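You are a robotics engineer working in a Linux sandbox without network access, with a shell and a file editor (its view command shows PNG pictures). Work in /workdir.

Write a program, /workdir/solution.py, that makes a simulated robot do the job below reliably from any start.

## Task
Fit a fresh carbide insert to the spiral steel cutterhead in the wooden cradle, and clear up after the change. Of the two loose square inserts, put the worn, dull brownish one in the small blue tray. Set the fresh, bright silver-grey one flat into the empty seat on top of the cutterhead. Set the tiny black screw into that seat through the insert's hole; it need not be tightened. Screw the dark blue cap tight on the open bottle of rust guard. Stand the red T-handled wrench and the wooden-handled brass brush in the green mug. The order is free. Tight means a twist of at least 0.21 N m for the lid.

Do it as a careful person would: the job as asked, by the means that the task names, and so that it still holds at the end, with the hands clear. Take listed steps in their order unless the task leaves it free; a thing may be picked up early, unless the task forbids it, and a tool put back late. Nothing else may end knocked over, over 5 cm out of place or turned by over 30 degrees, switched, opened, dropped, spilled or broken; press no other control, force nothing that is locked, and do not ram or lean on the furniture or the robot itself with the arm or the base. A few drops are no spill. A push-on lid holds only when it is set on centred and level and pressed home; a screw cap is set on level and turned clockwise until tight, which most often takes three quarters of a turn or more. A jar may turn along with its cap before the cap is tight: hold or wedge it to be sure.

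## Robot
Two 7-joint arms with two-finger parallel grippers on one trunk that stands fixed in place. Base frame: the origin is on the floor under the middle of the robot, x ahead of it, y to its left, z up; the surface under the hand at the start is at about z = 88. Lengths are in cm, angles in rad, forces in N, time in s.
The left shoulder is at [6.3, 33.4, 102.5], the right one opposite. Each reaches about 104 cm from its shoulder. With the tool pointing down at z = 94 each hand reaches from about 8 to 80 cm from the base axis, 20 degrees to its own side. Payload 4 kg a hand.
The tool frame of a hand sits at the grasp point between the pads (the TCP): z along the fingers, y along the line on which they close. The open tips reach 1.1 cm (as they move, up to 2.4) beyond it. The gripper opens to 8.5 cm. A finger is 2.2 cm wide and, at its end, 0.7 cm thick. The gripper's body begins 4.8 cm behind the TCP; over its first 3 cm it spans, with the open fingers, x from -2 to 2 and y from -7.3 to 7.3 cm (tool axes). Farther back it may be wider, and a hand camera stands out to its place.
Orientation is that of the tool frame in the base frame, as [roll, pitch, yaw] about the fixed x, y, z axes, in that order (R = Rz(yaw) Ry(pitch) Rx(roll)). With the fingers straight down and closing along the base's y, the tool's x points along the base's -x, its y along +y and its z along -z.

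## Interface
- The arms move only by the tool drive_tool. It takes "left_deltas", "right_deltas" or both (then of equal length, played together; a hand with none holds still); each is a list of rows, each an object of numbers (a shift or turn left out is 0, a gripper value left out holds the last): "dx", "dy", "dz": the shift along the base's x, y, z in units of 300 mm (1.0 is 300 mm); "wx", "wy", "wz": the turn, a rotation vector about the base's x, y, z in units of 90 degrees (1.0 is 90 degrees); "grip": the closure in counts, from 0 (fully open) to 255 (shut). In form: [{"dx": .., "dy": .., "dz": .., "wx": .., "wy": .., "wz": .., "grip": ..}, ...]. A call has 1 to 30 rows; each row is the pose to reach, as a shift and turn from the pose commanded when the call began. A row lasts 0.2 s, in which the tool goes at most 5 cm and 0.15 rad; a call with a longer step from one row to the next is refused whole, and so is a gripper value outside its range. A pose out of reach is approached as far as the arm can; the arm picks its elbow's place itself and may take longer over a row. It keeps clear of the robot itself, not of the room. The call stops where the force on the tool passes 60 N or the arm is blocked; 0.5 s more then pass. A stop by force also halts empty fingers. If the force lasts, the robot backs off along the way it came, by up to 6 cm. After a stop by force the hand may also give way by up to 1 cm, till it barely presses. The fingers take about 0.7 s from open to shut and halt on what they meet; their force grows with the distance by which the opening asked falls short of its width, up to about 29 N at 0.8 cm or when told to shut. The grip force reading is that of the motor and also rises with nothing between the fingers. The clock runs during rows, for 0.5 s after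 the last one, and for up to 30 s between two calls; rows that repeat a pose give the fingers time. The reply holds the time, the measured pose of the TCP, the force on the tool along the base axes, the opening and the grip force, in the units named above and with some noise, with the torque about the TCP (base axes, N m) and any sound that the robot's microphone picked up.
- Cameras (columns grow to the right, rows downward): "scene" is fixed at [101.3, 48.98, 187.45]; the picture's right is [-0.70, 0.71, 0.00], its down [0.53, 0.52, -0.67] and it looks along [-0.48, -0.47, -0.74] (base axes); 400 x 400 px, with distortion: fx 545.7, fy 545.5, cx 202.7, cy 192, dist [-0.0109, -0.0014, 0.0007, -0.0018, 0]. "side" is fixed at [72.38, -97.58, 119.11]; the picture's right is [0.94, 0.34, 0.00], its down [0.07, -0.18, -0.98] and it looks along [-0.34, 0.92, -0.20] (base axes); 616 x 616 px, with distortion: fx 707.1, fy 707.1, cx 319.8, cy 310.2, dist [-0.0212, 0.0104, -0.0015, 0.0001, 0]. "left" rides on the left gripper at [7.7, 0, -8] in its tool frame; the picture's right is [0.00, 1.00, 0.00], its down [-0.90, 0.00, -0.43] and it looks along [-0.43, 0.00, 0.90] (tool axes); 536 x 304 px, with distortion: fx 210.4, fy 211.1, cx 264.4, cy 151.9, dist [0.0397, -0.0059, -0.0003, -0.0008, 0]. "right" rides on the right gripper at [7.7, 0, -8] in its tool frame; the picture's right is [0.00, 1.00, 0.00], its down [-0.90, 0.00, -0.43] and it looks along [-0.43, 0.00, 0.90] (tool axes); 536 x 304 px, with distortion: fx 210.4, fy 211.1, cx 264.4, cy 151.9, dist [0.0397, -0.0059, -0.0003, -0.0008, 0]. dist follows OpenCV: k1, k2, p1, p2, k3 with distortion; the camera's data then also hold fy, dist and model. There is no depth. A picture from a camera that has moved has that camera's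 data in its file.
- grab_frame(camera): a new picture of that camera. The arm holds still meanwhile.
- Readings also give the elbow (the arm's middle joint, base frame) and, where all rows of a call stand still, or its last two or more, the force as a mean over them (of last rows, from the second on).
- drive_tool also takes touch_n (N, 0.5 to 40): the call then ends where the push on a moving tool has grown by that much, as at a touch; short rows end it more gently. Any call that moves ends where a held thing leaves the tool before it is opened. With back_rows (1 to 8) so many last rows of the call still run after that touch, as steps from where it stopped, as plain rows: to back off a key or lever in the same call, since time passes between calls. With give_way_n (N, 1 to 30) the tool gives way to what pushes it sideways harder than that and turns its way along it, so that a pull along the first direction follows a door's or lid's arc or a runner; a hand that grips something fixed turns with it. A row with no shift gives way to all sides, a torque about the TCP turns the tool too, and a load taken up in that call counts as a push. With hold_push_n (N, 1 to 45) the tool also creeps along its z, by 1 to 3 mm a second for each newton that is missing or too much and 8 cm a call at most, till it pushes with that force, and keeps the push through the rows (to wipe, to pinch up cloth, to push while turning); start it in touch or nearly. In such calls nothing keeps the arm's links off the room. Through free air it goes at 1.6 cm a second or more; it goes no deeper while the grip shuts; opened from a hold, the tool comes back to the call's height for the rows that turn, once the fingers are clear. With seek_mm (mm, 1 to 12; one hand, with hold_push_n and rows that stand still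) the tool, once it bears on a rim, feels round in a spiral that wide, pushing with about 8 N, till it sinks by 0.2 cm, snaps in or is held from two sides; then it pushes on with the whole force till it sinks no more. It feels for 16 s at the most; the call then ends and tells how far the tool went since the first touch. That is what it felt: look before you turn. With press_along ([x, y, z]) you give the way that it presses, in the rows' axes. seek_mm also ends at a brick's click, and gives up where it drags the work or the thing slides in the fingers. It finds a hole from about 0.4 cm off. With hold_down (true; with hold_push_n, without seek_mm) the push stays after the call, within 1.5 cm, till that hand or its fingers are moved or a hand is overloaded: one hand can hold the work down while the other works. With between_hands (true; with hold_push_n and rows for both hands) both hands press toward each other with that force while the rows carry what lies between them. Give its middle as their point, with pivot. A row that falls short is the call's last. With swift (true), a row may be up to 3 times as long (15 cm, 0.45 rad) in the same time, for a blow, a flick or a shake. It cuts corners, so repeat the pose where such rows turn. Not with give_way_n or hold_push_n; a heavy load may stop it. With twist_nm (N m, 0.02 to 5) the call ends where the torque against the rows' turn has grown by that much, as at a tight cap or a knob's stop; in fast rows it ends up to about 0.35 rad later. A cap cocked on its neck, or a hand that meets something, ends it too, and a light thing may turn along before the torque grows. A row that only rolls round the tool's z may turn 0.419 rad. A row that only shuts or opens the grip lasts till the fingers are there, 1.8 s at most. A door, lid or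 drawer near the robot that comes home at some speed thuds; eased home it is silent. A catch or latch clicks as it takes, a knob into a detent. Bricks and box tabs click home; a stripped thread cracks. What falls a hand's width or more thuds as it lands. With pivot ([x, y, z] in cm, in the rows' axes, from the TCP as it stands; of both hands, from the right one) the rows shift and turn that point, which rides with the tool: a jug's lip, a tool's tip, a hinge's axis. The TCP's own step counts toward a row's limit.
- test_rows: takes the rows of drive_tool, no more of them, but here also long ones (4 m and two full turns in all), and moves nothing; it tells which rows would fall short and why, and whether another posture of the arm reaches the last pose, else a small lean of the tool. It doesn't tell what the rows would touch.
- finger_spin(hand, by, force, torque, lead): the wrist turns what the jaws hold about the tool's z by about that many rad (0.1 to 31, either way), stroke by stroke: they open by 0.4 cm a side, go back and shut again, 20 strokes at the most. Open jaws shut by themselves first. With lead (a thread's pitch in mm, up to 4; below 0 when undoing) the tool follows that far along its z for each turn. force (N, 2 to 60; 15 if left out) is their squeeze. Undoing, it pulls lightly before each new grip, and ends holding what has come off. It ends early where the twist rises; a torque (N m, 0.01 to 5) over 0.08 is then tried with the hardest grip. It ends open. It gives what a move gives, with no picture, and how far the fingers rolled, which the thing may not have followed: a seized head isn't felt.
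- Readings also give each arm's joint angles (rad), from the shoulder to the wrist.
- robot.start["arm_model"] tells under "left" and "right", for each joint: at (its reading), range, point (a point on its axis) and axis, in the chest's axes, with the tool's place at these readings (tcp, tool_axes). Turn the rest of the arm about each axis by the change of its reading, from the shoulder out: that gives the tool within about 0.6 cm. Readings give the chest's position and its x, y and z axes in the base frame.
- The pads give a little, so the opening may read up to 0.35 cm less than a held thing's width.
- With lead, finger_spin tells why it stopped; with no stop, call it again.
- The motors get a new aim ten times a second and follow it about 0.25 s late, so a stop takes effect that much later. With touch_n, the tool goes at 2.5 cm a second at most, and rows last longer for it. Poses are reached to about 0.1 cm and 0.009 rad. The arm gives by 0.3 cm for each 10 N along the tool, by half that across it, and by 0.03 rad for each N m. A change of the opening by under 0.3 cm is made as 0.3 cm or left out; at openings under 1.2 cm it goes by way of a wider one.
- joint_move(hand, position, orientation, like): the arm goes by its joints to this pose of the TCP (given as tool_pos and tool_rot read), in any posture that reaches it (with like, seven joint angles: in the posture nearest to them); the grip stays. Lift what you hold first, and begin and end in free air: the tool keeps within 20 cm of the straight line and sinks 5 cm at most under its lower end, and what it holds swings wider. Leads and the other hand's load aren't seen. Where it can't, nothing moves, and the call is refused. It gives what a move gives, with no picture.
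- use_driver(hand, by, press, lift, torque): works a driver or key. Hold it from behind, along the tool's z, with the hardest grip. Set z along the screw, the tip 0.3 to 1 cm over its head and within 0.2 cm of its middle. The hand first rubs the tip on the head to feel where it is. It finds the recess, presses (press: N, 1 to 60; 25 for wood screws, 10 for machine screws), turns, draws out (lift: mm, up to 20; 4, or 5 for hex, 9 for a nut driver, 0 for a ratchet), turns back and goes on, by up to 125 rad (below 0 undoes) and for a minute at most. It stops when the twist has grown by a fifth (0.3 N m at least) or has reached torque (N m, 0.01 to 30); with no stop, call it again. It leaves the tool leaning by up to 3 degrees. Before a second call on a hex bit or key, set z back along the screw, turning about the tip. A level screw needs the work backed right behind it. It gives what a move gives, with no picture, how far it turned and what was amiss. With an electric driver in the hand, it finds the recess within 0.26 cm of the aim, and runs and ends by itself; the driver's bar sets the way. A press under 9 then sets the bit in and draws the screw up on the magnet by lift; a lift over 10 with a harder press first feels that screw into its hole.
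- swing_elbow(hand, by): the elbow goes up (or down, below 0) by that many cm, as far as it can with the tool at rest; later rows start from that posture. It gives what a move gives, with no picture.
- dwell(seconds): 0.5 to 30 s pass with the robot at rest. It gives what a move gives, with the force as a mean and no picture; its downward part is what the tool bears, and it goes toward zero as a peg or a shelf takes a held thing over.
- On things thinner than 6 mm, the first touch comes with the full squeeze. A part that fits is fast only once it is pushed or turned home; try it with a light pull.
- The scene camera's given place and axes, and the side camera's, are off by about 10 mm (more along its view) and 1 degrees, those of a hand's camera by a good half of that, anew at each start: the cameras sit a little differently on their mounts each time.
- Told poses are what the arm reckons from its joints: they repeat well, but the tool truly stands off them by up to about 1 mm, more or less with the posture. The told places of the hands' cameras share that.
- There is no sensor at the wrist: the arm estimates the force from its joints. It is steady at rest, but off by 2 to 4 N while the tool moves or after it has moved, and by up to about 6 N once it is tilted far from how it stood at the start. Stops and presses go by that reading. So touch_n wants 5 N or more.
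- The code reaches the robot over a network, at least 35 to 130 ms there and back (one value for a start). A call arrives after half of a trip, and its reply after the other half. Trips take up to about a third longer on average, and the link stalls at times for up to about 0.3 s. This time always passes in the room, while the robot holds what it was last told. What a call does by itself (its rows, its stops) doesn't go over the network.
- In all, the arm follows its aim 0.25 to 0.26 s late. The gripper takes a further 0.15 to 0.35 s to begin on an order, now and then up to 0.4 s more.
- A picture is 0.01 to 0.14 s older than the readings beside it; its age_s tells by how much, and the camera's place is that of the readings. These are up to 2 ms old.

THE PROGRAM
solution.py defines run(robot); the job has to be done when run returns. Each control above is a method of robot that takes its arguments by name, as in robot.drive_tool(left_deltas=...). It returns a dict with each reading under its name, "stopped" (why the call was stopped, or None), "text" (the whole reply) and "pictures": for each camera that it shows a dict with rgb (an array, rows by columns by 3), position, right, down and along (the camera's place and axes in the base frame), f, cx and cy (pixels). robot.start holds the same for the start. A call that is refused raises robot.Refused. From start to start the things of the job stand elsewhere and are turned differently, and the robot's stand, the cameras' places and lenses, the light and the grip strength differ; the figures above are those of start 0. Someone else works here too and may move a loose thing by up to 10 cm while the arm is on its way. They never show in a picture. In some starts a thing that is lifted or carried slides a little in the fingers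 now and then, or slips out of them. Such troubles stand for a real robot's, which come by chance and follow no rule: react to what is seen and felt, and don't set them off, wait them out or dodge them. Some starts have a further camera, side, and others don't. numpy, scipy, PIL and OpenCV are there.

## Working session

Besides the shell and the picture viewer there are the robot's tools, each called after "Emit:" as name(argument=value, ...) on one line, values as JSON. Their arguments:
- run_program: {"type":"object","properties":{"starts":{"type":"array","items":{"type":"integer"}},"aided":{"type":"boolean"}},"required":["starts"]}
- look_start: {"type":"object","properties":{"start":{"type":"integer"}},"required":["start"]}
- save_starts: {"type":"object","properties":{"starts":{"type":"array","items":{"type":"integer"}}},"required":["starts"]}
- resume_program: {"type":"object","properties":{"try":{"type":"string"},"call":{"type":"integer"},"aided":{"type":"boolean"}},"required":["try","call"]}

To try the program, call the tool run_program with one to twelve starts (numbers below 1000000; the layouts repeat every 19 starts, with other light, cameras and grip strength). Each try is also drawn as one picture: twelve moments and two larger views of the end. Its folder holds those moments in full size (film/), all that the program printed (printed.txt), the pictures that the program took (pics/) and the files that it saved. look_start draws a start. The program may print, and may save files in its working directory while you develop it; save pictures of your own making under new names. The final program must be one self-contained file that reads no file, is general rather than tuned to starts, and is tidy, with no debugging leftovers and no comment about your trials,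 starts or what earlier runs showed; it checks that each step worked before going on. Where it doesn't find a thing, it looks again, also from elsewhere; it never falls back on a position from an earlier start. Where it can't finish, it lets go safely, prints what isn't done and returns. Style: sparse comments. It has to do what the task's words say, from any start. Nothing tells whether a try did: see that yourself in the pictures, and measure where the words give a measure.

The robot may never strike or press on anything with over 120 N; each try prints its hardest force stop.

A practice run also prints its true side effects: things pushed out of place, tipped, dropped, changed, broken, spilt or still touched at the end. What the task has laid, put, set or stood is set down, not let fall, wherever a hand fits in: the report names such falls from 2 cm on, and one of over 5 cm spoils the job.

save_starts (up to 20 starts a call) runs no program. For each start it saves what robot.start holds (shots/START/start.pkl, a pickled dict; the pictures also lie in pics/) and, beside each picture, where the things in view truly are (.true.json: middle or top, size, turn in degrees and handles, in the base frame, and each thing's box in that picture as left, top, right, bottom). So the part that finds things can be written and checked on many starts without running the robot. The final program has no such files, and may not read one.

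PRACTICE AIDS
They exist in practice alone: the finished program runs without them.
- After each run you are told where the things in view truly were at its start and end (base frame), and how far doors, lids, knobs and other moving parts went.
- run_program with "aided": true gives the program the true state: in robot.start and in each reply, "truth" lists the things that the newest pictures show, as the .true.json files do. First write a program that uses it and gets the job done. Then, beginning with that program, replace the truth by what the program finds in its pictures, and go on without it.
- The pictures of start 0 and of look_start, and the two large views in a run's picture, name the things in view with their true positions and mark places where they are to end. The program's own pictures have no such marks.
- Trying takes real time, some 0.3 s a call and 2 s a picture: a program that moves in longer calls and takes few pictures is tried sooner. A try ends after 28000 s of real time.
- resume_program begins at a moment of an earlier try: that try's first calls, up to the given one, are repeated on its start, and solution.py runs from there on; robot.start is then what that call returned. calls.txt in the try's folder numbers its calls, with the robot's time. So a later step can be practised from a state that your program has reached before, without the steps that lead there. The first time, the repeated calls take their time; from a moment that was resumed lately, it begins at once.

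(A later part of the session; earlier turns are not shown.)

Emit:
run_program(starts=[3001,3002,3003,3004,3005,3006,3007,3008,3009,3010,3011,3012])

```text
start 3001: the program ran to its end; ended at 516 s after 229 calls; force stops 0; side effects: none; picture: runs/074_start3001/film.png
truly, at the start (base frame, cm): worn carbide insert middle [47.2, -24.6, 88.1], turned -91.0 degrees; insert tray middle [39.7, -7.9, 88.8], turned 86.0 degrees; carbide insert middle [27.6, -11.9, 88.1], turned 82.0 degrees; top insert seat top [52.9, 12.0, 95.2], turned -108.0 degrees; insert screw middle [25.4, 20.3, 88.4], turned 74.0 degrees; rust guard bottle middle [48.5, -8.8, 96.1], turned 70.0 degrees; star wrench middle [66.5, -15.1, 88.9], turned 85.0 degrees; mug top [33.7, 16.1, 88.7], turned -3.0 degrees; brass brush middle [61.1, 11.9, 88.9], turned -87.0 degrees; mug middle [35.5, 16.0, 92.7], turned -3.0 degrees; lid middle [30.0, -20.0, 88.8], turned -90.0 degrees; helical cutterhead middle [52.9, 13.0, 92.3], turned -90.0 degrees; polishing block middle [53.4, -21.0, 89.6], turned -5.0 degrees; cutterhead cradle middle [52.9, 12.0, 90.3], turned -90.0 degrees; walnut panel middle [55.9, -34.0, 88.9], turned -90.0 degrees; sanding block middle [53.4, -50.0, 89.5], turned -5.0 degrees
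truly, at the end (base frame, cm): worn carbide insert middle [39.8, -7.9, 88.5], turned 41.0 degrees; insert tray middle [39.7, -7.9, 88.8], turned 86.0 degrees; carbide insert middle [52.9, 12.0, 95.4], turned 163.0 degrees; top insert seat top [52.9, 12.0, 95.2], turned -108.0 degrees; insert screw middle [52.9, 12.0, 95.5], turned -142.0 degrees; rust guard bottle middle [48.6, -8.8, 96.1], turned 69.0 degrees; star wrench middle [32.8, 16.7, 94.3], turned 164.0 degrees; mug top [33.7, 16.1, 88.7], turned -3.0 degrees; brass brush middle [35.1, 15.7, 98.7], turned -10.0 degrees; beech blank middle [32.4, -58.0, 90.0], turned -85.0 degrees; wax tin lid middle [45.4, -60.0, 91.6], turned -90.0 degrees; wax tin middle [45.4, -60.0, 89.9], turned -90.0 degrees; sanding block middle [53.4, -50.0, 89.5], turned -5.0 degrees; wooden mallet middle [44.4, -76.0, 91.0], turned 2.0 degrees; beeswax puck middle [56.4, -62.0, 89.1], turned -90.0 degrees; waterstone middle [52.4, 41.0, 89.8], turned -90.0 degrees
all done

start 3002: the program ran to its end; ended at 455 s after 210 calls; force stops 0; side effects: none; picture: runs/074_start3002/film.png
truly, at the start (base frame, cm): worn carbide insert middle [44.7, -28.6, 88.1], turned 27.0 degrees; insert tray middle [50.5, -13.4, 88.8], turned -170.0 degrees; carbide insert middle [44.2, -38.1, 88.1], turned 96.0 degrees; top insert seat top [52.9, 7.0, 95.2], turned -108.0 degrees; insert screw middle [46.1, -19.1, 88.4], turned 157.0 degrees; rust guard bottle middle [35.7, -49.0, 96.1], turned 50.0 degrees; star wrench middle [65.6, -16.4, 88.9], turned -129.0 degrees; mug top [33.8, 3.9, 88.7], turned 60.0 degrees; brass brush middle [61.1, 6.9, 88.9], turned -87.0 degrees; helical cutterhead middle [52.9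, 8.0, 92.3], turned -90.0 degrees; mug middle [34.7, 5.5, 92.7], turned 60.0 degrees; cutterhead cradle middle [52.9, 7.0, 90.3], turned -90.0 degrees; walnut panel middle [55.9, -39.0, 88.9], turned -90.0 degrees; sanding block middle [53.4, -55.0, 89.5], turned -5.0 degrees; lid middle [30.0, -25.0, 88.8], turned -90.0 degrees; polishing block middle [53.4, -26.0, 89.6], turned -5.0 degrees
truly, at the end (base frame, cm): worn carbide insert middle [50.2, -13.2, 88.5], turned -35.0 degrees; insert tray middle [50.5, -13.4, 88.8], turned -170.0 degrees; carbide insert middle [52.9, 7.0, 95.4], turned -18.0 degrees; top insert seat top [52.9, 7.0, 95.2], turned -108.0 degrees; insert screw middle [52.9, 7.0, 95.5], turned -22.0 degrees; rust guard bottle middle [35.7, -48.9, 96.1], turned 49.0 degrees; star wrench middle [33.1, 3.5, 94.3], turned -151.0 degrees; mug top [33.8, 3.9, 88.7], turned 61.0 degrees; brass brush middle [35.4, 4.2, 98.7], turned -37.0 degrees; lid middle [35.7, -48.9, 103.9], turned -84.0 degrees; beech blank middle [32.4, -63.0, 90.0], turned -85.0 degrees; wax tin lid middle [45.4, -65.0, 91.6], turned -90.0 degrees; wax tin middle [45.4, -65.0, 89.9], turned -90.0 degrees; sanding block middle [53.4, -55.0, 89.5], turned -5.0 degrees; beeswax puck middle [56.4, -67.0, 89.1], turned -90.0 degrees; wooden mallet middle [44.4, -81.0, 91.0], turned 2.0 degrees
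all done

start 3003: the program ran to its end; ended at 486 s after 207 calls; force stops 0; side effects: none; picture: runs/074_start3003/film.png
truly, at the start (base frame, cm): worn carbide insert middle [28.7, -27.8, 88.1], turned 154.0 degrees; insert tray middle [34.5, -3.0, 88.8], turned 115.0 degrees; carbide insert middle [29.6, -10.8, 88.1], turned 68.0 degrees; top insert seat top [52.9, 12.0, 95.2], turned -108.0 degrees; insert screw middle [28.8, 25.2, 88.4], turned -129.0 degrees; rust guard bottle middle [44.6, -24.7, 96.1], turned -12.0 degrees; star wrench middle [80.0, -13.2, 88.9], turned -78.0 degrees; mug top [38.2, 44.1, 88.7], turned 47.0 degrees; brass brush middle [61.1, 11.9, 88.9], turned -87.0 degrees; polishing block middle [53.4, -21.0, 89.6], turned -5.0 degrees; helical cutterhead middle [52.9, 13.0, 92.3], turned -90.0 degrees; lid middle [30.0, -20.0, 88.8], turned -90.0 degrees; cutterhead cradle middle [52.9, 12.0, 90.3], turned -90.0 degrees; walnut panel middle [55.9, -34.0, 88.9], turned -90.0 degrees; mug middle [39.4, 45.4, 92.7], turned 47.0 degrees; bench dog middle [69.2, 0.9, 89.1], turned 5.0 degrees
truly, at the end (base frame, cm): worn carbide insert middle [34.5, -3.0, 88.5], turned 25.0 degrees; insert tray middle [34.5, -3.0, 88.8], turned 115.0 degrees; carbide insert middle [53.0, 12.0, 95.4], turned 161.0 degrees; top insert seat top [52.9, 12.0, 95.2], turned -108.0 degrees; insert screw middle [52.9, 12.0, 95.5], turned -37.0 degrees; rust guard bottle middle [44.7, -24.7, 96.1], turned -11.0 degrees; star wrench middle [39.0, 44.1, 94.3], turned 2.0 degrees; mug top [38.2, 44.1, 88.7], turned 47.0 degrees; brass brush middle [36.9, 44.9, 98.7], turned 39.0 degrees; beech blank middle [32.4, -58.0, 90.0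], turned -85.0 degrees; mug middle [39.4, 45.4, 92.7], turned 47.0 degrees; wax tin lid middle [45.4, -60.0, 91.6], turned -90.0 degrees; wax tin middle [45.4, -60.0, 89.9], turned -90.0 degrees; lid middle [44.7, -24.7, 103.9], turned -44.0 degrees; sanding block middle [53.4, -50.0, 89.5], turned -5.0 degrees; wooden mallet middle [44.4, -76.0, 91.0], turned 2.0 degrees
all done

start 3004: the program ran to its end; ended at 545 s after 263 calls; force stops 0; side effects: none; picture: runs/074_start3004/film.png
truly, at the start (base frame, cm): worn carbide insert middle [31.0, 19.6, 88.1], turned 140.0 degrees; insert tray middle [52.1, -3.2, 88.8], turned 179.0 degrees; carbide insert middle [39.9, -11.5, 88.1], turned 64.0 degrees; top insert seat top [52.9, 22.0, 95.2], turned -108.0 degrees; insert screw middle [50.4, 2.4, 88.4], turned 20.0 degrees; rust guard bottle middle [26.3, -17.6, 96.1], turned -30.0 degrees; star wrench middle [78.1, -0.1, 88.9], turned 164.0 degrees; mug top [32.8, 12.2, 88.7], turned -179.0 degrees; brass brush middle [61.1, 21.9, 88.9], turned -87.0 degrees; mug middle [31.0, 12.2, 92.7], turned -179.0 degrees; lid middle [30.0, -10.0, 88.8], turned -90.0 degrees; polishing block middle [53.4, -11.0, 89.6], turned -5.0 degrees; helical cutterhead middle [52.9, 23.0, 92.3], turned -90.0 degrees; walnut panel middle [55.9, -24.0, 88.9], turned -90.0 degrees; cutterhead cradle middle [52.9, 22.0, 90.3], turned -90.0 degrees; sanding block middle [53.4, -40.0, 89.5], turned -5.0 degrees
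truly, at the end (base frame, cm): worn carbide insert middle [52.1, -3.2, 88.5], turned 134.0 degrees; insert tray middle [52.1, -3.2, 88.8], turned 179.0 degrees; carbide insert middle [53.0, 22.0, 95.4], turned 72.0 degrees; top insert seat top [53.0, 22.0, 95.2], turned -108.0 degrees; insert screw middle [53.0, 22.0, 95.5], turned 19.0 degrees; rust guard bottle middle [26.3, -17.6, 96.1], turned -30.0 degrees; star wrench middle [32.1, 12.5, 94.5], turned 150.0 degrees; mug top [32.8, 12.2, 88.7], turned -179.0 degrees; brass brush middle [34.1, 11.2, 98.7], turned 1.0 degrees; beech blank middle [32.4, -48.0, 90.0], turned -85.0 degrees; wax tin lid middle [45.4, -50.0, 91.6], turned -90.0 degrees; wax tin middle [45.4, -50.0, 89.9], turned -90.0 degrees; wooden mallet middle [44.4, -66.0, 91.0], turned 2.0 degrees; waterstone middle [52.4, 51.0, 89.8], turned -90.0 degrees; beeswax puck middle [56.4, -52.0, 89.1], turned -90.0 degrees; lid middle [26.3, -17.6, 103.9], turned 68.0 degrees
the brush slipped out
all done

start 3005: the program ran to its end; ended at 500 s after 222 calls; force stops 0; side effects: none; picture: runs/074_start3005/film.png
truly, at the start (base frame, cm): worn carbide insert middle [37.2, -33.9, 88.1], turned -165.0 degrees; insert tray middle [48.5, -15.0, 88.8], turned -1.0 degrees; carbide insert middle [46.1, -25.9, 88.1], turned 54.0 degrees; top insert seat top [52.9, 7.0, 95.2], turned -108.0 degrees; insert screw middle [44.0, 15.2, 88.4], turned 19.0 degrees; rust guard bottle middle [37.3, -47.3, 96.1], turned -96.0 degrees; star wrench middle [76.0, -16.7, 88.9], turned -111.0 degrees; mug top [34.3, 27.4, 88.7], turned -98.0 degrees; brass brush middle [61.1, 6.9, 88.9], turned -87.0 degrees; helical cutterhead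 middle [52.9, 8.0, 92.3], turned -90.0 degrees; lid middle [30.0, -25.0, 88.8], turned -90.0 degrees; mug middle [34.1, 25.6, 92.7], turned -98.0 degrees; cutterhead cradle middle [52.9, 7.0, 90.3], turned -90.0 degrees; polishing block middle [53.4, -26.0, 89.6], turned -5.0 degrees; waterstone middle [52.4, 36.0, 89.8], turned -90.0 degrees; bench dog middle [68.4, 11.9, 89.1], turned -10.0 degrees
truly, at the end (base frame, cm): worn carbide insert middle [48.4, -15.0, 88.5], turned 180.0 degrees; insert tray middle [48.5, -15.0, 88.8], turned -1.0 degrees; carbide insert middle [53.0, 6.9, 95.4], turned -17.0 degrees; top insert seat top [52.9, 7.0, 95.2], turned -108.0 degrees; insert screw middle [52.9, 7.0, 95.5], turned 94.0 degrees; rust guard bottle middle [37.1, -47.3, 96.1], turned -98.0 degrees; star wrench middle [33.8, 27.2, 94.3], turned -179.0 degrees; mug top [34.3, 27.4, 88.7], turned -98.0 degrees; brass brush middle [35.6, 27.2, 98.7], turned 26.0 degrees; lid middle [37.1, -47.3, 103.9], turned 1.0 degrees; beech blank middle [32.4, -63.0, 90.0], turned -85.0 degrees; wax tin lid middle [45.4, -65.0, 91.6], turned -90.0 degrees; wax tin middle [45.4, -65.0, 89.9], turned -90.0 degrees; pine board middle [41.5, 74.0, 89.4], turned -90.0 degrees; sanding block middle [53.4, -55.0, 89.5], turned -5.0 degrees; mug middle [34.1, 25.6, 92.7], turned -98.0 degrees
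all done

start 3006: the program ran to its end; ended at 678 s after 315 calls; force stops 0; side effects: none; picture: runs/074_start3006/film.png
truly, at the start (base frame, cm): worn carbide insert middle [33.7, 5.4, 88.1], turned 66.0 degrees; insert tray middle [24.9, 3.7, 88.8], turned -116.0 degrees; carbide insert middle [40.5, -26.4, 88.1], turned -25.0 degrees; top insert seat top [47.9, 17.0, 95.2], turned -108.0 degrees; insert screw middle [32.3, 20.2, 88.4], turned 158.0 degrees; rust guard bottle middle [22.4, -30.3, 96.1], turned 144.0 degrees; star wrench middle [70.5, -6.0, 88.9], turned -12.0 degrees; mug top [30.0, 48.2, 88.7], turned 65.0 degrees; brass brush middle [56.1, 16.9, 88.9], turned -87.0 degrees; helical cutterhead middle [47.9, 18.0, 92.3], turned -90.0 degrees; cutterhead cradle middle [47.9, 17.0, 90.3], turned -90.0 degrees; lid middle [25.0, -15.0, 88.8], turned -90.0 degrees; polishing block middle [48.4, -16.0, 89.6], turned -5.0 degrees; bench dog middle [63.4, 21.9, 89.1], turned -10.0 degrees; waterstone middle [47.4, 46.0, 89.8], turned -90.0 degrees; mug middle [30.8, 49.8, 92.7], turned 65.0 degrees
truly, at the end (base frame, cm): worn carbide insert middle [24.8, 3.6, 88.5], turned 154.0 degrees; insert tray middle [24.9, 3.7, 88.8], turned -116.0 degrees; carbide insert middle [47.9, 17.0, 95.4], turned -18.0 degrees; top insert seat top [47.9, 17.0, 95.2], turned -108.0 degrees; rust guard bottle middle [22.2, -30.2, 96.1], turned 143.0 degrees; star wrench middle [31.0, 48.2, 94.3], turned 28.0 degrees; mug top [30.0, 48.2, 88.7], turned 65.0 degrees; brass brush middle [28.5, 46.4, 98.6], turned 51.0 degrees; mug middle [30.8, 49.8, 92.7], turned 65.0 degrees; wax tin lid middle [40.4, -55.0, 91.6], turned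 -90.0 degrees; beech blank middle [27.4, -53.0, 90.0], turned -85.0 degrees; lid middle [22.2, -30.2, 103.8], turned 0.0 degrees; wax tin middle [40.4, -55.0, 89.9], turned -90.0 degrees; wooden mallet middle [39.4, -71.0, 91.0], turned 2.0 degrees; waterstone middle [47.4, 46.0, 89.8], turned -90.0 degrees; beeswax puck middle [51.4, -57.0, 89.1], turned -90.0 degrees
the worn slipped out
the worn slipped out
all done

start 3007: the program ran to its end; ended at 530 s after 237 calls; force stops 0; side effects: none; picture: runs/074_start3007/film.png
truly, at the start (base frame, cm): worn carbide insert middle [41.7, -23.2, 88.1], turned 82.0 degrees; insert tray middle [43.5, -13.9, 88.8], turned -86.0 degrees; carbide insert middle [58.0, -17.4, 88.1], turned 152.0 degrees; top insert seat top [52.9, 2.0, 95.2], turned -108.0 degrees; insert screw middle [34.3, -30.5, 88.4], turned 27.0 degrees; rust guard bottle middle [33.7, -40.1, 96.1], turned 55.0 degrees; star wrench middle [72.7, -23.3, 88.9], turned 159.0 degrees; mug top [28.2, 32.4, 88.7], turned -11.0 degrees; brass brush middle [61.1, 1.9, 88.9], turned -87.0 degrees; helical cutterhead middle [52.9, 3.0, 92.3], turned -90.0 degrees; cutterhead cradle middle [52.9, 2.0, 90.3], turned -90.0 degrees; lid middle [30.0, -30.0, 88.8], turned -90.0 degrees; polishing block middle [53.4, -31.0, 89.6], turned -5.0 degrees; walnut panel middle [55.9, -44.0, 88.9], turned -90.0 degrees; bench dog middle [68.4, 6.9, 89.1], turned -10.0 degrees; bench dog middle [69.2, -9.1, 89.1], turned 5.0 degrees
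truly, at the end (base frame, cm): worn carbide insert middle [44.4, -7.0, 88.5], turned 6.0 degrees; insert tray middle [44.7, -7.2, 88.8], turned -87.0 degrees; carbide insert middle [53.0, 2.0, 95.4], turned 162.0 degrees; top insert seat top [52.9, 2.0, 95.2], turned -108.0 degrees; insert screw middle [52.9, 2.0, 95.5], turned 93.0 degrees; rust guard bottle middle [33.5, -40.2, 96.1], turned 58.0 degrees; star wrench middle [27.5, 32.2, 94.4], turned 178.0 degrees; mug top [28.2, 32.4, 88.7], turned -11.0 degrees; brass brush middle [29.7, 32.4, 98.7], turned 164.0 degrees; lid middle [33.5, -40.2, 103.8], turned 10.0 degrees; beech blank middle [32.4, -68.0, 90.0], turned -85.0 degrees; wax tin lid middle [45.4, -70.0, 91.6], turned -90.0 degrees; pine board middle [41.5, 69.0, 89.4], turned -90.0 degrees; wax tin middle [45.4, -70.0, 89.9], turned -90.0 degrees; mug middle [30.0, 32.1, 92.7], turned -11.0 degrees; sanding block middle [53.4, -60.0, 89.5], turned -5.0 degrees
truly, parts that move: walnut peg slides from 0 (shut) to 20 (open) mm: 0 at the start, 0 to 0 on the way, 0 at the end
all done

start 3008: the program ran to its end; ended at 535 s after 258 calls; force stops 0; side effects: none; picture: runs/074_start3008/film.png
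truly, at the start (base frame, cm): worn carbide insert middle [39.3, -25.0, 88.1], turned -77.0 degrees; insert tray middle [37.5, -1.6, 88.8], turned -176.0 degrees; carbide insert middle [38.4, -9.9, 88.1], turned 54.0 degrees; top insert seat top [52.9, 12.0, 95.2], turned -108.0 degrees; insert screw middle [44.9, 1.2, 88.4], turned -106.0 degrees; rust guard bottle middle [43.2, -18.6, 96.1], turned 169.0 degrees; star wrench middle [68.8, -8.9, 88.9], turned -93.0 degrees; mug top [31.4, 28.2, 88.7], turned -21.0 degrees; brass brush middle [61.1, 11.9, 88.9], turned -87.0 degrees; mug middle [33.1, 27.5, 92.7], turned -21.0 degrees; helical cutterhead middle [52.9, 13.0, 92.3], turned -90.0 degrees; lid middle [30.0, -20.0, 88.8], turned -90.0 degrees; polishing block middle [53.4, -21.0, 89.6], turned -5.0 degrees; cutterhead cradle middle [52.9, 12.0, 90.3], turned -90.0 degrees; walnut panel middle [55.9, -34.0, 88.9], turned -90.0 degrees; sanding block middle [53.4, -50.0, 89.5], turned -5.0 degrees
truly, at the end (base frame, cm): worn carbide insert middle [37.5, -1.6, 88.5], turned 4.0 degrees; insert tray middle [37.5, -1.6, 88.8], turned -176.0 degrees; carbide insert middle [52.9, 12.0, 95.4], turned 72.0 degrees; top insert seat top [52.9, 12.0, 95.2], turned -108.0 degrees; insert screw middle [52.9, 12.0, 95.5], turned -33.0 degrees; rust guard bottle middle [43.3, -18.5, 96.1], turned 165.0 degrees; star wrench middle [30.8, 28.0, 94.3], turned -163.0 degrees; mug top [31.4, 28.2, 88.7], turned -21.0 degrees; brass brush middle [32.8, 28.7, 98.7], turned 15.0 degrees; beech blank middle [32.4, -58.0, 90.0], turned -85.0 degrees; wax tin lid middle [45.4, -60.0, 91.6], turned -90.0 degrees; wax tin middle [45.4, -60.0, 89.9], turned -90.0 degrees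; pine board middle [41.5, 79.0, 89.4], turned -90.0 degrees; sanding block middle [53.4, -50.0, 89.5], turned -5.0 degrees; mug middle [33.1, 27.5, 92.7], turned -21.0 degrees; wooden mallet middle [44.4, -76.0, 91.0], turned 2.0 degrees
the worn slipped out
all done

start 3009: the program ran to its end; ended at 529 s after 234 calls; force stops 0; side effects: none; picture: runs/074_start3009/film.png
truly, at the start (base frame, cm): worn carbide insert middle [41.1, -16.0, 88.1], turned 37.0 degrees; insert tray middle [67.3, -18.7, 88.8], turned -171.0 degrees; carbide insert middle [31.8, -25.5, 88.1], turned 105.0 degrees; top insert seat top [52.9, 12.0, 95.2], turned -108.0 degrees; rust guard bottle middle [49.2, -7.0, 96.1], turned -75.0 degrees; star wrench middle [63.9, -9.0, 88.9], turned -90.0 degrees; mug top [26.9, 10.0, 88.7], turned -43.0 degrees; brass brush middle [61.1, 11.9, 88.9], turned -87.0 degrees; helical cutterhead middle [52.9, 13.0, 92.3], turned -90.0 degrees; mug middle [28.2, 8.8, 92.7], turned -43.0 degrees; cutterhead cradle middle [52.9, 12.0, 90.3], turned -90.0 degrees; lid middle [30.0, -20.0, 88.8], turned -90.0 degrees; waterstone middle [52.4, 41.0, 89.8], turned -90.0 degrees; bench dog middle [68.4, 16.9, 89.1], turned -10.0 degrees; polishing block middle [53.4, -21.0, 89.6], turned -5.0 degrees; bench dog middle [69.2, 0.9, 89.1], turned 5.0 degrees
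truly, at the end (base frame, cm): worn carbide insert middle [67.2, -18.7, 88.5], turned 54.0 degrees; insert tray middle [67.3, -18.7, 88.8], turned -171.0 degrees; carbide insert middle [53.0, 12.0, 95.4], turned -107.0 degrees; top insert seat top [53.0, 12.0, 95.2], turned -108.0 degrees; rust guard bottle middle [49.1, -7.0, 96.1], turned -75.0 degrees; star wrench middle [27.3, 9.6, 94.3], turned -46.0 degrees; mug top [26.9, 10.0, 88.7], turned -43.0 degrees; brass brush middle [26.1, 11.3, 98.7], turned -10.0 degrees; beech blank middle [32.4, -58.0, 90.0], turned -85.0 degrees; wax tin lid middle [45.4, -60.0, 91.6], turned -90.0 degrees; wax tin middle [45.4, -60.0, 89.9], turned -90.0 degrees; pine board middle [41.5, 79.0, 89.4], turned -90.0 degrees; sanding block middle [53.4, -50.0, 89.5], turned -5.0 degrees; wooden mallet middle [44.4, -76.0, 91.0], turned 2.0 degrees; beeswax puck middle [56.4, -62.0, 89.1], turned -90.0 degrees; waterstone middle [52.4, 41.0, 89.8], turned -90.0 degrees
all done

start 3010: the program ran to its end; ended at 491 s after 238 calls; force stops 0; side effects: none; picture: runs/074_start3010/film.png
truly, at the start (base frame, cm): worn carbide insert middle [26.6, -34.0, 88.1], turned 68.0 degrees; insert tray middle [67.3, -27.3, 88.8], turned -40.0 degrees; carbide insert middle [40.8, -31.0, 88.1], turned 167.0 degrees; top insert seat top [47.9, 7.0, 95.2], turned -108.0 degrees; insert screw middle [37.0, -9.1, 88.4], turned 65.0 degrees; rust guard bottle middle [28.9, -11.7, 96.1], turned -124.0 degrees; star wrench middle [77.7, -3.2, 88.9], turned -69.0 degrees; mug top [25.3, 2.0, 88.7], turned 80.0 degrees; brass brush middle [56.1, 6.9, 88.9], turned -87.0 degrees; helical cutterhead middle [47.9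, 8.0, 92.3], turned -90.0 degrees; cutterhead cradle middle [47.9, 7.0, 90.3], turned -90.0 degrees; polishing block middle [48.4, -26.0, 89.6], turned -5.0 degrees; lid middle [25.0, -25.0, 88.8], turned -90.0 degrees; mug middle [25.6, 3.8, 92.7], turned 80.0 degrees; walnut panel middle [50.9, -39.0, 88.9], turned -90.0 degrees; bench dog middle [63.4, 11.9, 89.1], turned -10.0 degrees
truly, at the end (base frame, cm): worn carbide insert middle [67.3, -27.3, 88.5], turned -85.0 degrees; insert tray middle [67.3, -27.3, 88.8], turned -40.0 degrees; carbide insert middle [48.0, 7.0, 95.4], turned 162.0 degrees; top insert seat top [47.9, 7.0, 95.2], turned -108.0 degrees; rust guard bottle middle [29.0, -11.8, 96.1], turned -125.0 degrees; star wrench middle [24.9, 1.4, 94.3], turned -121.0 degrees; mug top [25.3, 2.0, 88.7], turned 80.0 degrees; brass brush middle [26.6, 2.7, 98.7], turned -37.0 degrees; beech blank middle [27.4, -63.0, 90.0], turned -85.0 degrees; wax tin lid middle [40.4, -65.0, 91.6], turned -90.0 degrees; wax tin middle [40.4, -65.0, 89.9], turned -90.0 degrees; pine board middle [36.5, 74.0, 89.4], turned -90.0 degrees; sanding block middle [48.4, -55.0, 89.5], turned -5.0 degrees; low-angle block plane middle [53.4, 63.5, 90.6], turned -86.0 degrees; beeswax puck middle [51.4, -67.0, 89.1], turned -90.0 degrees; waterstone middle [47.4, 36.0, 89.8], turned -90.0 degrees
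the brush slipped out
all done

start 3011: the program ran to its end; ended at 503 s after 237 calls; force stops 0; side effects: none; picture: runs/074_start3011/film.png
truly, at the start (base frame, cm): worn carbide insert middle [25.4, -27.8, 88.1], turned 76.0 degrees; insert tray middle [43.6, -7.6, 88.8], turned 96.0 degrees; carbide insert middle [51.4, -9.6, 88.1], turned -1.0 degrees; top insert seat top [52.9, 7.0, 95.2], turned -108.0 degrees; insert screw middle [36.2, -16.3, 88.4], turned -99.0 degrees; rust guard bottle middle [26.1, -34.7, 96.1], turned 32.0 degrees; star wrench middle [70.7, -24.1, 88.9], turned 44.0 degrees; mug top [39.3, 27.3, 88.7], turned 123.0 degrees; brass brush middle [61.1, 6.9, 88.9], turned -87.0 degrees; helical cutterhead middle [52.9, 8.0, 92.3], turned -90.0 degrees; mug middle [38.3, 28.8, 92.7], turned 123.0 degrees; cutterhead cradle middle [52.9, 7.0, 90.3], turned -90.0 degrees; lid middle [30.0, -25.0, 88.8], turned -90.0 degrees; polishing block middle [53.4, -26.0, 89.6], turned -5.0 degrees; bench dog middle [68.4, 11.9, 89.1], turned -10.0 degrees; waterstone middle [52.4, 36.0, 89.8], turned -90.0 degrees
truly, at the end (base frame, cm): worn carbide insert middle [43.6, -7.6, 88.5], turned 6.0 degrees; insert tray middle [43.6, -7.6, 88.8], turned 96.0 degrees; carbide insert middle [52.9, 7.0, 95.4], turned -18.0 degrees; top insert seat top [52.9, 7.0, 95.2], turned -108.0 degrees; rust guard bottle middle [26.0, -34.7, 96.1], turned 32.0 degrees; star wrench middle [39.1, 27.9, 94.3], turned 105.0 degrees; mug top [39.3, 27.3, 88.7], turned 123.0 degrees; brass brush middle [39.0, 25.7, 98.7], turned 5.0 degrees; lid middle [26.0, -34.7, 103.8], turned 0.0 degrees; beech blank middle [32.4, -63.0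, 90.0], turned -85.0 degrees; wax tin lid middle [45.4, -65.0, 91.6], turned -90.0 degrees; wax tin middle [45.4, -65.0, 89.9], turned -90.0 degrees; pine board middle [41.5, 74.0, 89.4], turned -90.0 degrees; sanding block middle [53.4, -55.0, 89.5], turned -5.0 degrees; low-angle block plane middle [58.4, 63.5, 90.6], turned -86.0 degrees; mug middle [38.3, 28.8, 92.7], turned 123.0 degrees
all done

start 3012: the program ran to its end; ended at 447 s after 203 calls; force stops 0; side effects: none; picture: runs/074_start3012/film.png
truly, at the start (base frame, cm): worn carbide insert middle [21.6, 8.5, 88.1], turned 54.0 degrees; insert tray middle [36.6, -14.5, 88.8], turned -20.0 degrees; carbide insert middle [25.7, 6.1, 88.1], turned 17.0 degrees; top insert seat top [47.9, 12.0, 95.2], turned -108.0 degrees; insert screw middle [27.6, 14.7, 88.4], turned 175.0 degrees; rust guard bottle middle [25.1, -8.3, 96.1], turned -158.0 degrees; star wrench middle [60.0, -13.4, 88.9], turned 13.0 degrees; mug top [25.4, 41.4, 88.7], turned -8.0 degrees; brass brush middle [56.1, 11.9, 88.9], turned -87.0 degrees; lid middle [25.0, -20.0, 88.8], turned -90.0 degrees; polishing block middle [48.4, -21.0, 89.6], turned -5.0 degrees; helical cutterhead middle [47.9, 13.0, 92.3], turned -90.0 degrees; cutterhead cradle middle [47.9, 12.0, 90.3], turned -90.0 degrees; walnut panel middle [50.9, -34.0, 88.9], turned -90.0 degrees; bench dog middle [64.2, 0.9, 89.1], turned 5.0 degrees; mug middle [27.2, 41.2, 92.7], turned -8.0 degrees
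truly, at the end (base frame, cm): worn carbide insert middle [36.6, -14.5, 88.5], turned -20.0 degrees; insert tray middle [36.6, -14.5, 88.8], turned -20.0 degrees; carbide insert middle [47.9, 12.0, 95.4], turned 72.0 degrees; top insert seat top [47.9, 12.0, 95.2], turned -108.0 degrees; insert screw middle [47.9, 12.0, 95.5], turned 151.0 degrees; rust guard bottle middle [25.1, -8.2, 96.1], turned -158.0 degrees; star wrench middle [24.9, 41.7, 94.3], turned 150.0 degrees; mug top [25.4, 41.4, 88.7], turned -8.0 degrees; brass brush middle [26.2, 40.1, 98.7], turned 71.0 degrees; wax tin lid middle [40.4, -60.0, 91.6], turned -90.0 degrees; beech blank middle [27.4, -58.0, 90.0], turned -85.0 degrees; mug middle [27.2, 41.2, 92.7], turned -8.0 degrees; wax tin middle [40.4, -60.0, 89.9], turned -90.0 degrees; sanding block middle [48.4, -50.0, 89.5], turned -5.0 degrees; beeswax puck middle [51.4, -62.0, 89.1], turned -90.0 degrees; pine board middle [36.4, 79.0, 89.4], turned -90.0 degrees
all done
```

```bash
cd /workdir && python3 tools/verify.py 074 && ls view | head; diff <(cat src/[a-w]_*.py) solution.py | head -5; wc -l solution.py
```

```text
a.png
b.png
c.png
c0.png
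c1.png
sc_a.png
sc_b.png
1857 solution.py
```

View /workdir/view/a.png

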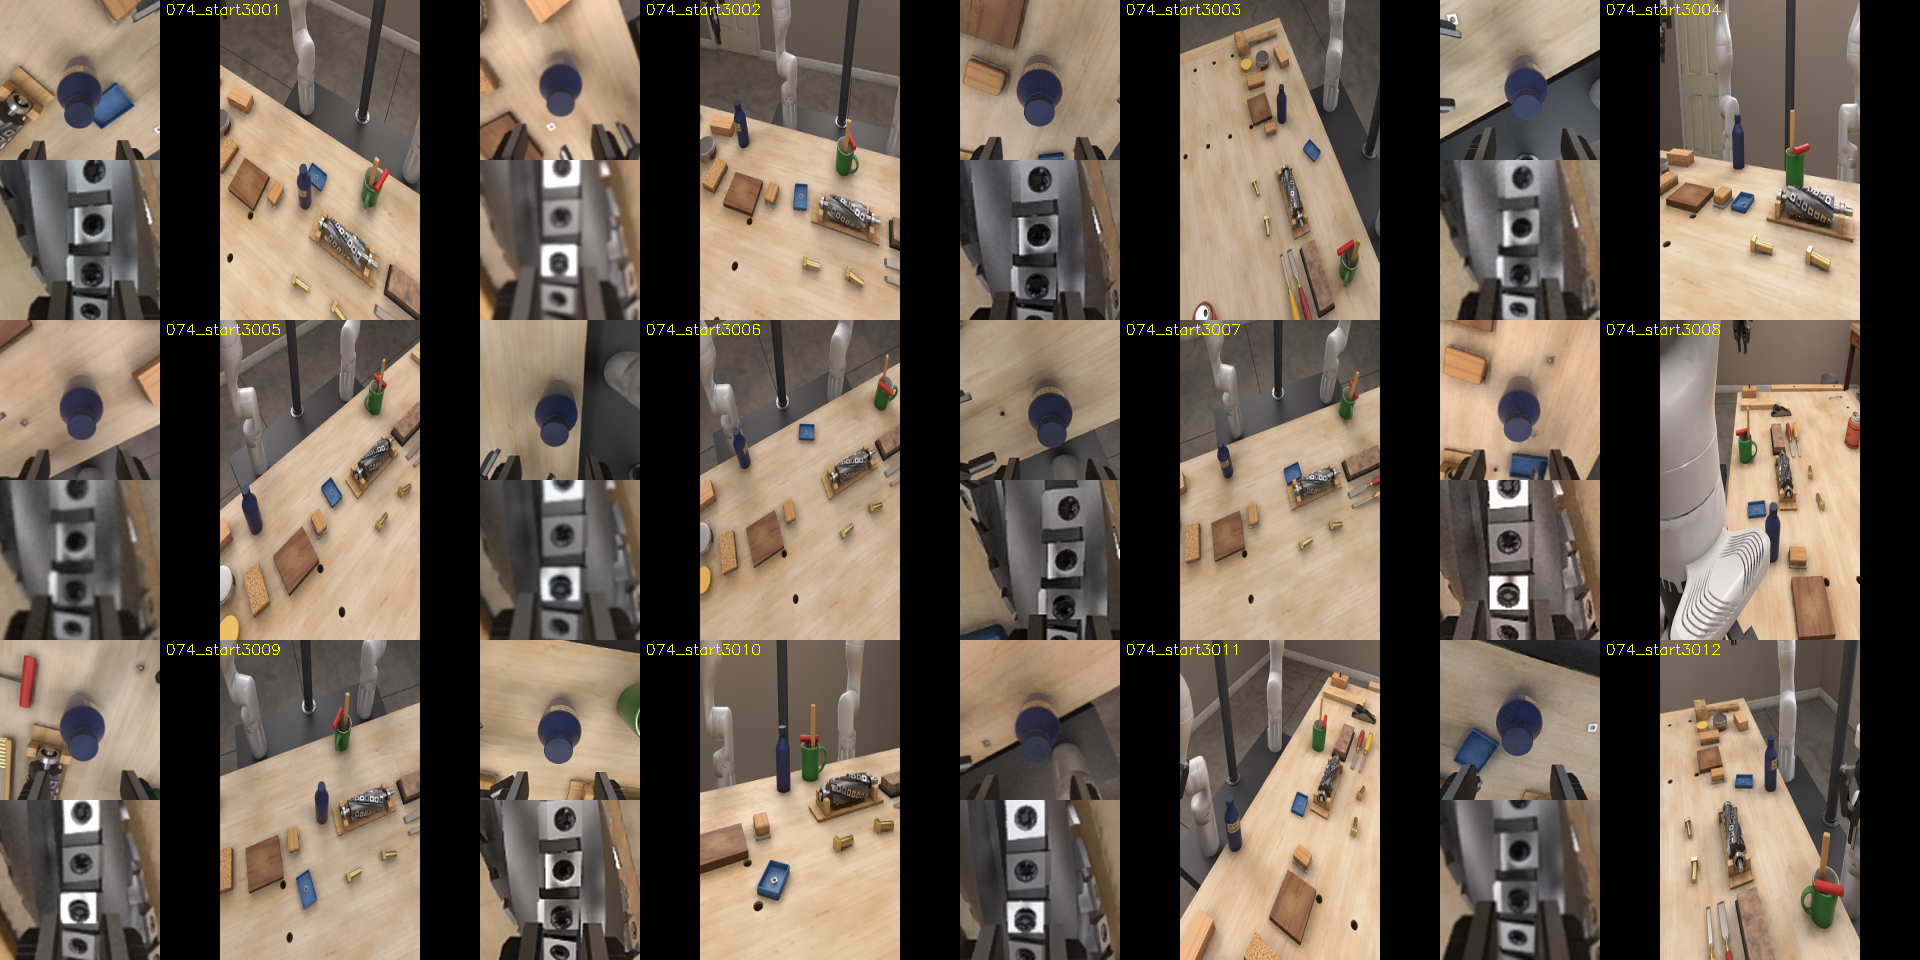

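```bash
cd /workdir && cat tools/verify.py; ls | head -50; ls -d */ | head -40
```

```text
import sys,glob,os,re,cv2,numpy as np
runs=[d for p in sys.argv[1:] for d in sorted(glob.glob(f'/workdir/runs/{p}*'),key=lambda d:(d.split('_')[0],int(d.split('start')[1])))]
tiles=[]
for d in runs:
    calls=[l.split()[-1] for l in open(d+'/calls.txt') if re.match(r'\d+ ',l)]
    pics=sorted((p for p in glob.glob(d+'/pics/*.png') if not os.path.basename(p).startswith('000')),key=lambda p:int(os.path.basename(p).split('_')[0]))
    spins=[i for i,c in enumerate(calls) if c=='finger_spin']
    after=lambda i:cv2.imread(pics[calls[:i].count('grab_frame')])
    first=[i for i in spins if 'grab_frame' not in calls[spins[0]:i]][-1]
    cap=cv2.resize(after(first)[20:220,164:364],(160,160),interpolation=cv2.INTER_AREA)
    screw=cv2.resize(after(spins[-1])[105:205,214:314],(160,160),interpolation=cv2.INTER_CUBIC)
    end=cv2.resize(cv2.imread(sorted(glob.glob(d+'/film/*.png'))[-1]),(320,320),interpolation=cv2.INTER_AREA)
    t=np.hstack([np.vstack([cap,screw]),end]); cv2.putText(t,os.path.basename(d),(165,14),0,0.5,(0,255,255),1); tiles.append(t)
while len(tiles)%4: tiles.append(tiles[0]*0)
cv2.imwrite('/workdir/view/a.png',np.vstack([np.hstack(tiles[i:i+4]) for i in range(0,len(tiles),4)]))
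__pycache__
log.txt
old
pics
runs
shots
solution.py
src
src_v1
src_v2
src_v3
src_v4
src_v5
src_v6
src_v7
src_v8
src_v9
start0
tab.txt
tools
view
__pycache__/
old/
pics/
runs/
shots/
src/
src_v1/
src_v2/
src_v3/
src_v4/
src_v5/
src_v6/
src_v7/
src_v8/
src_v9/
start0/
tools/
view/
```

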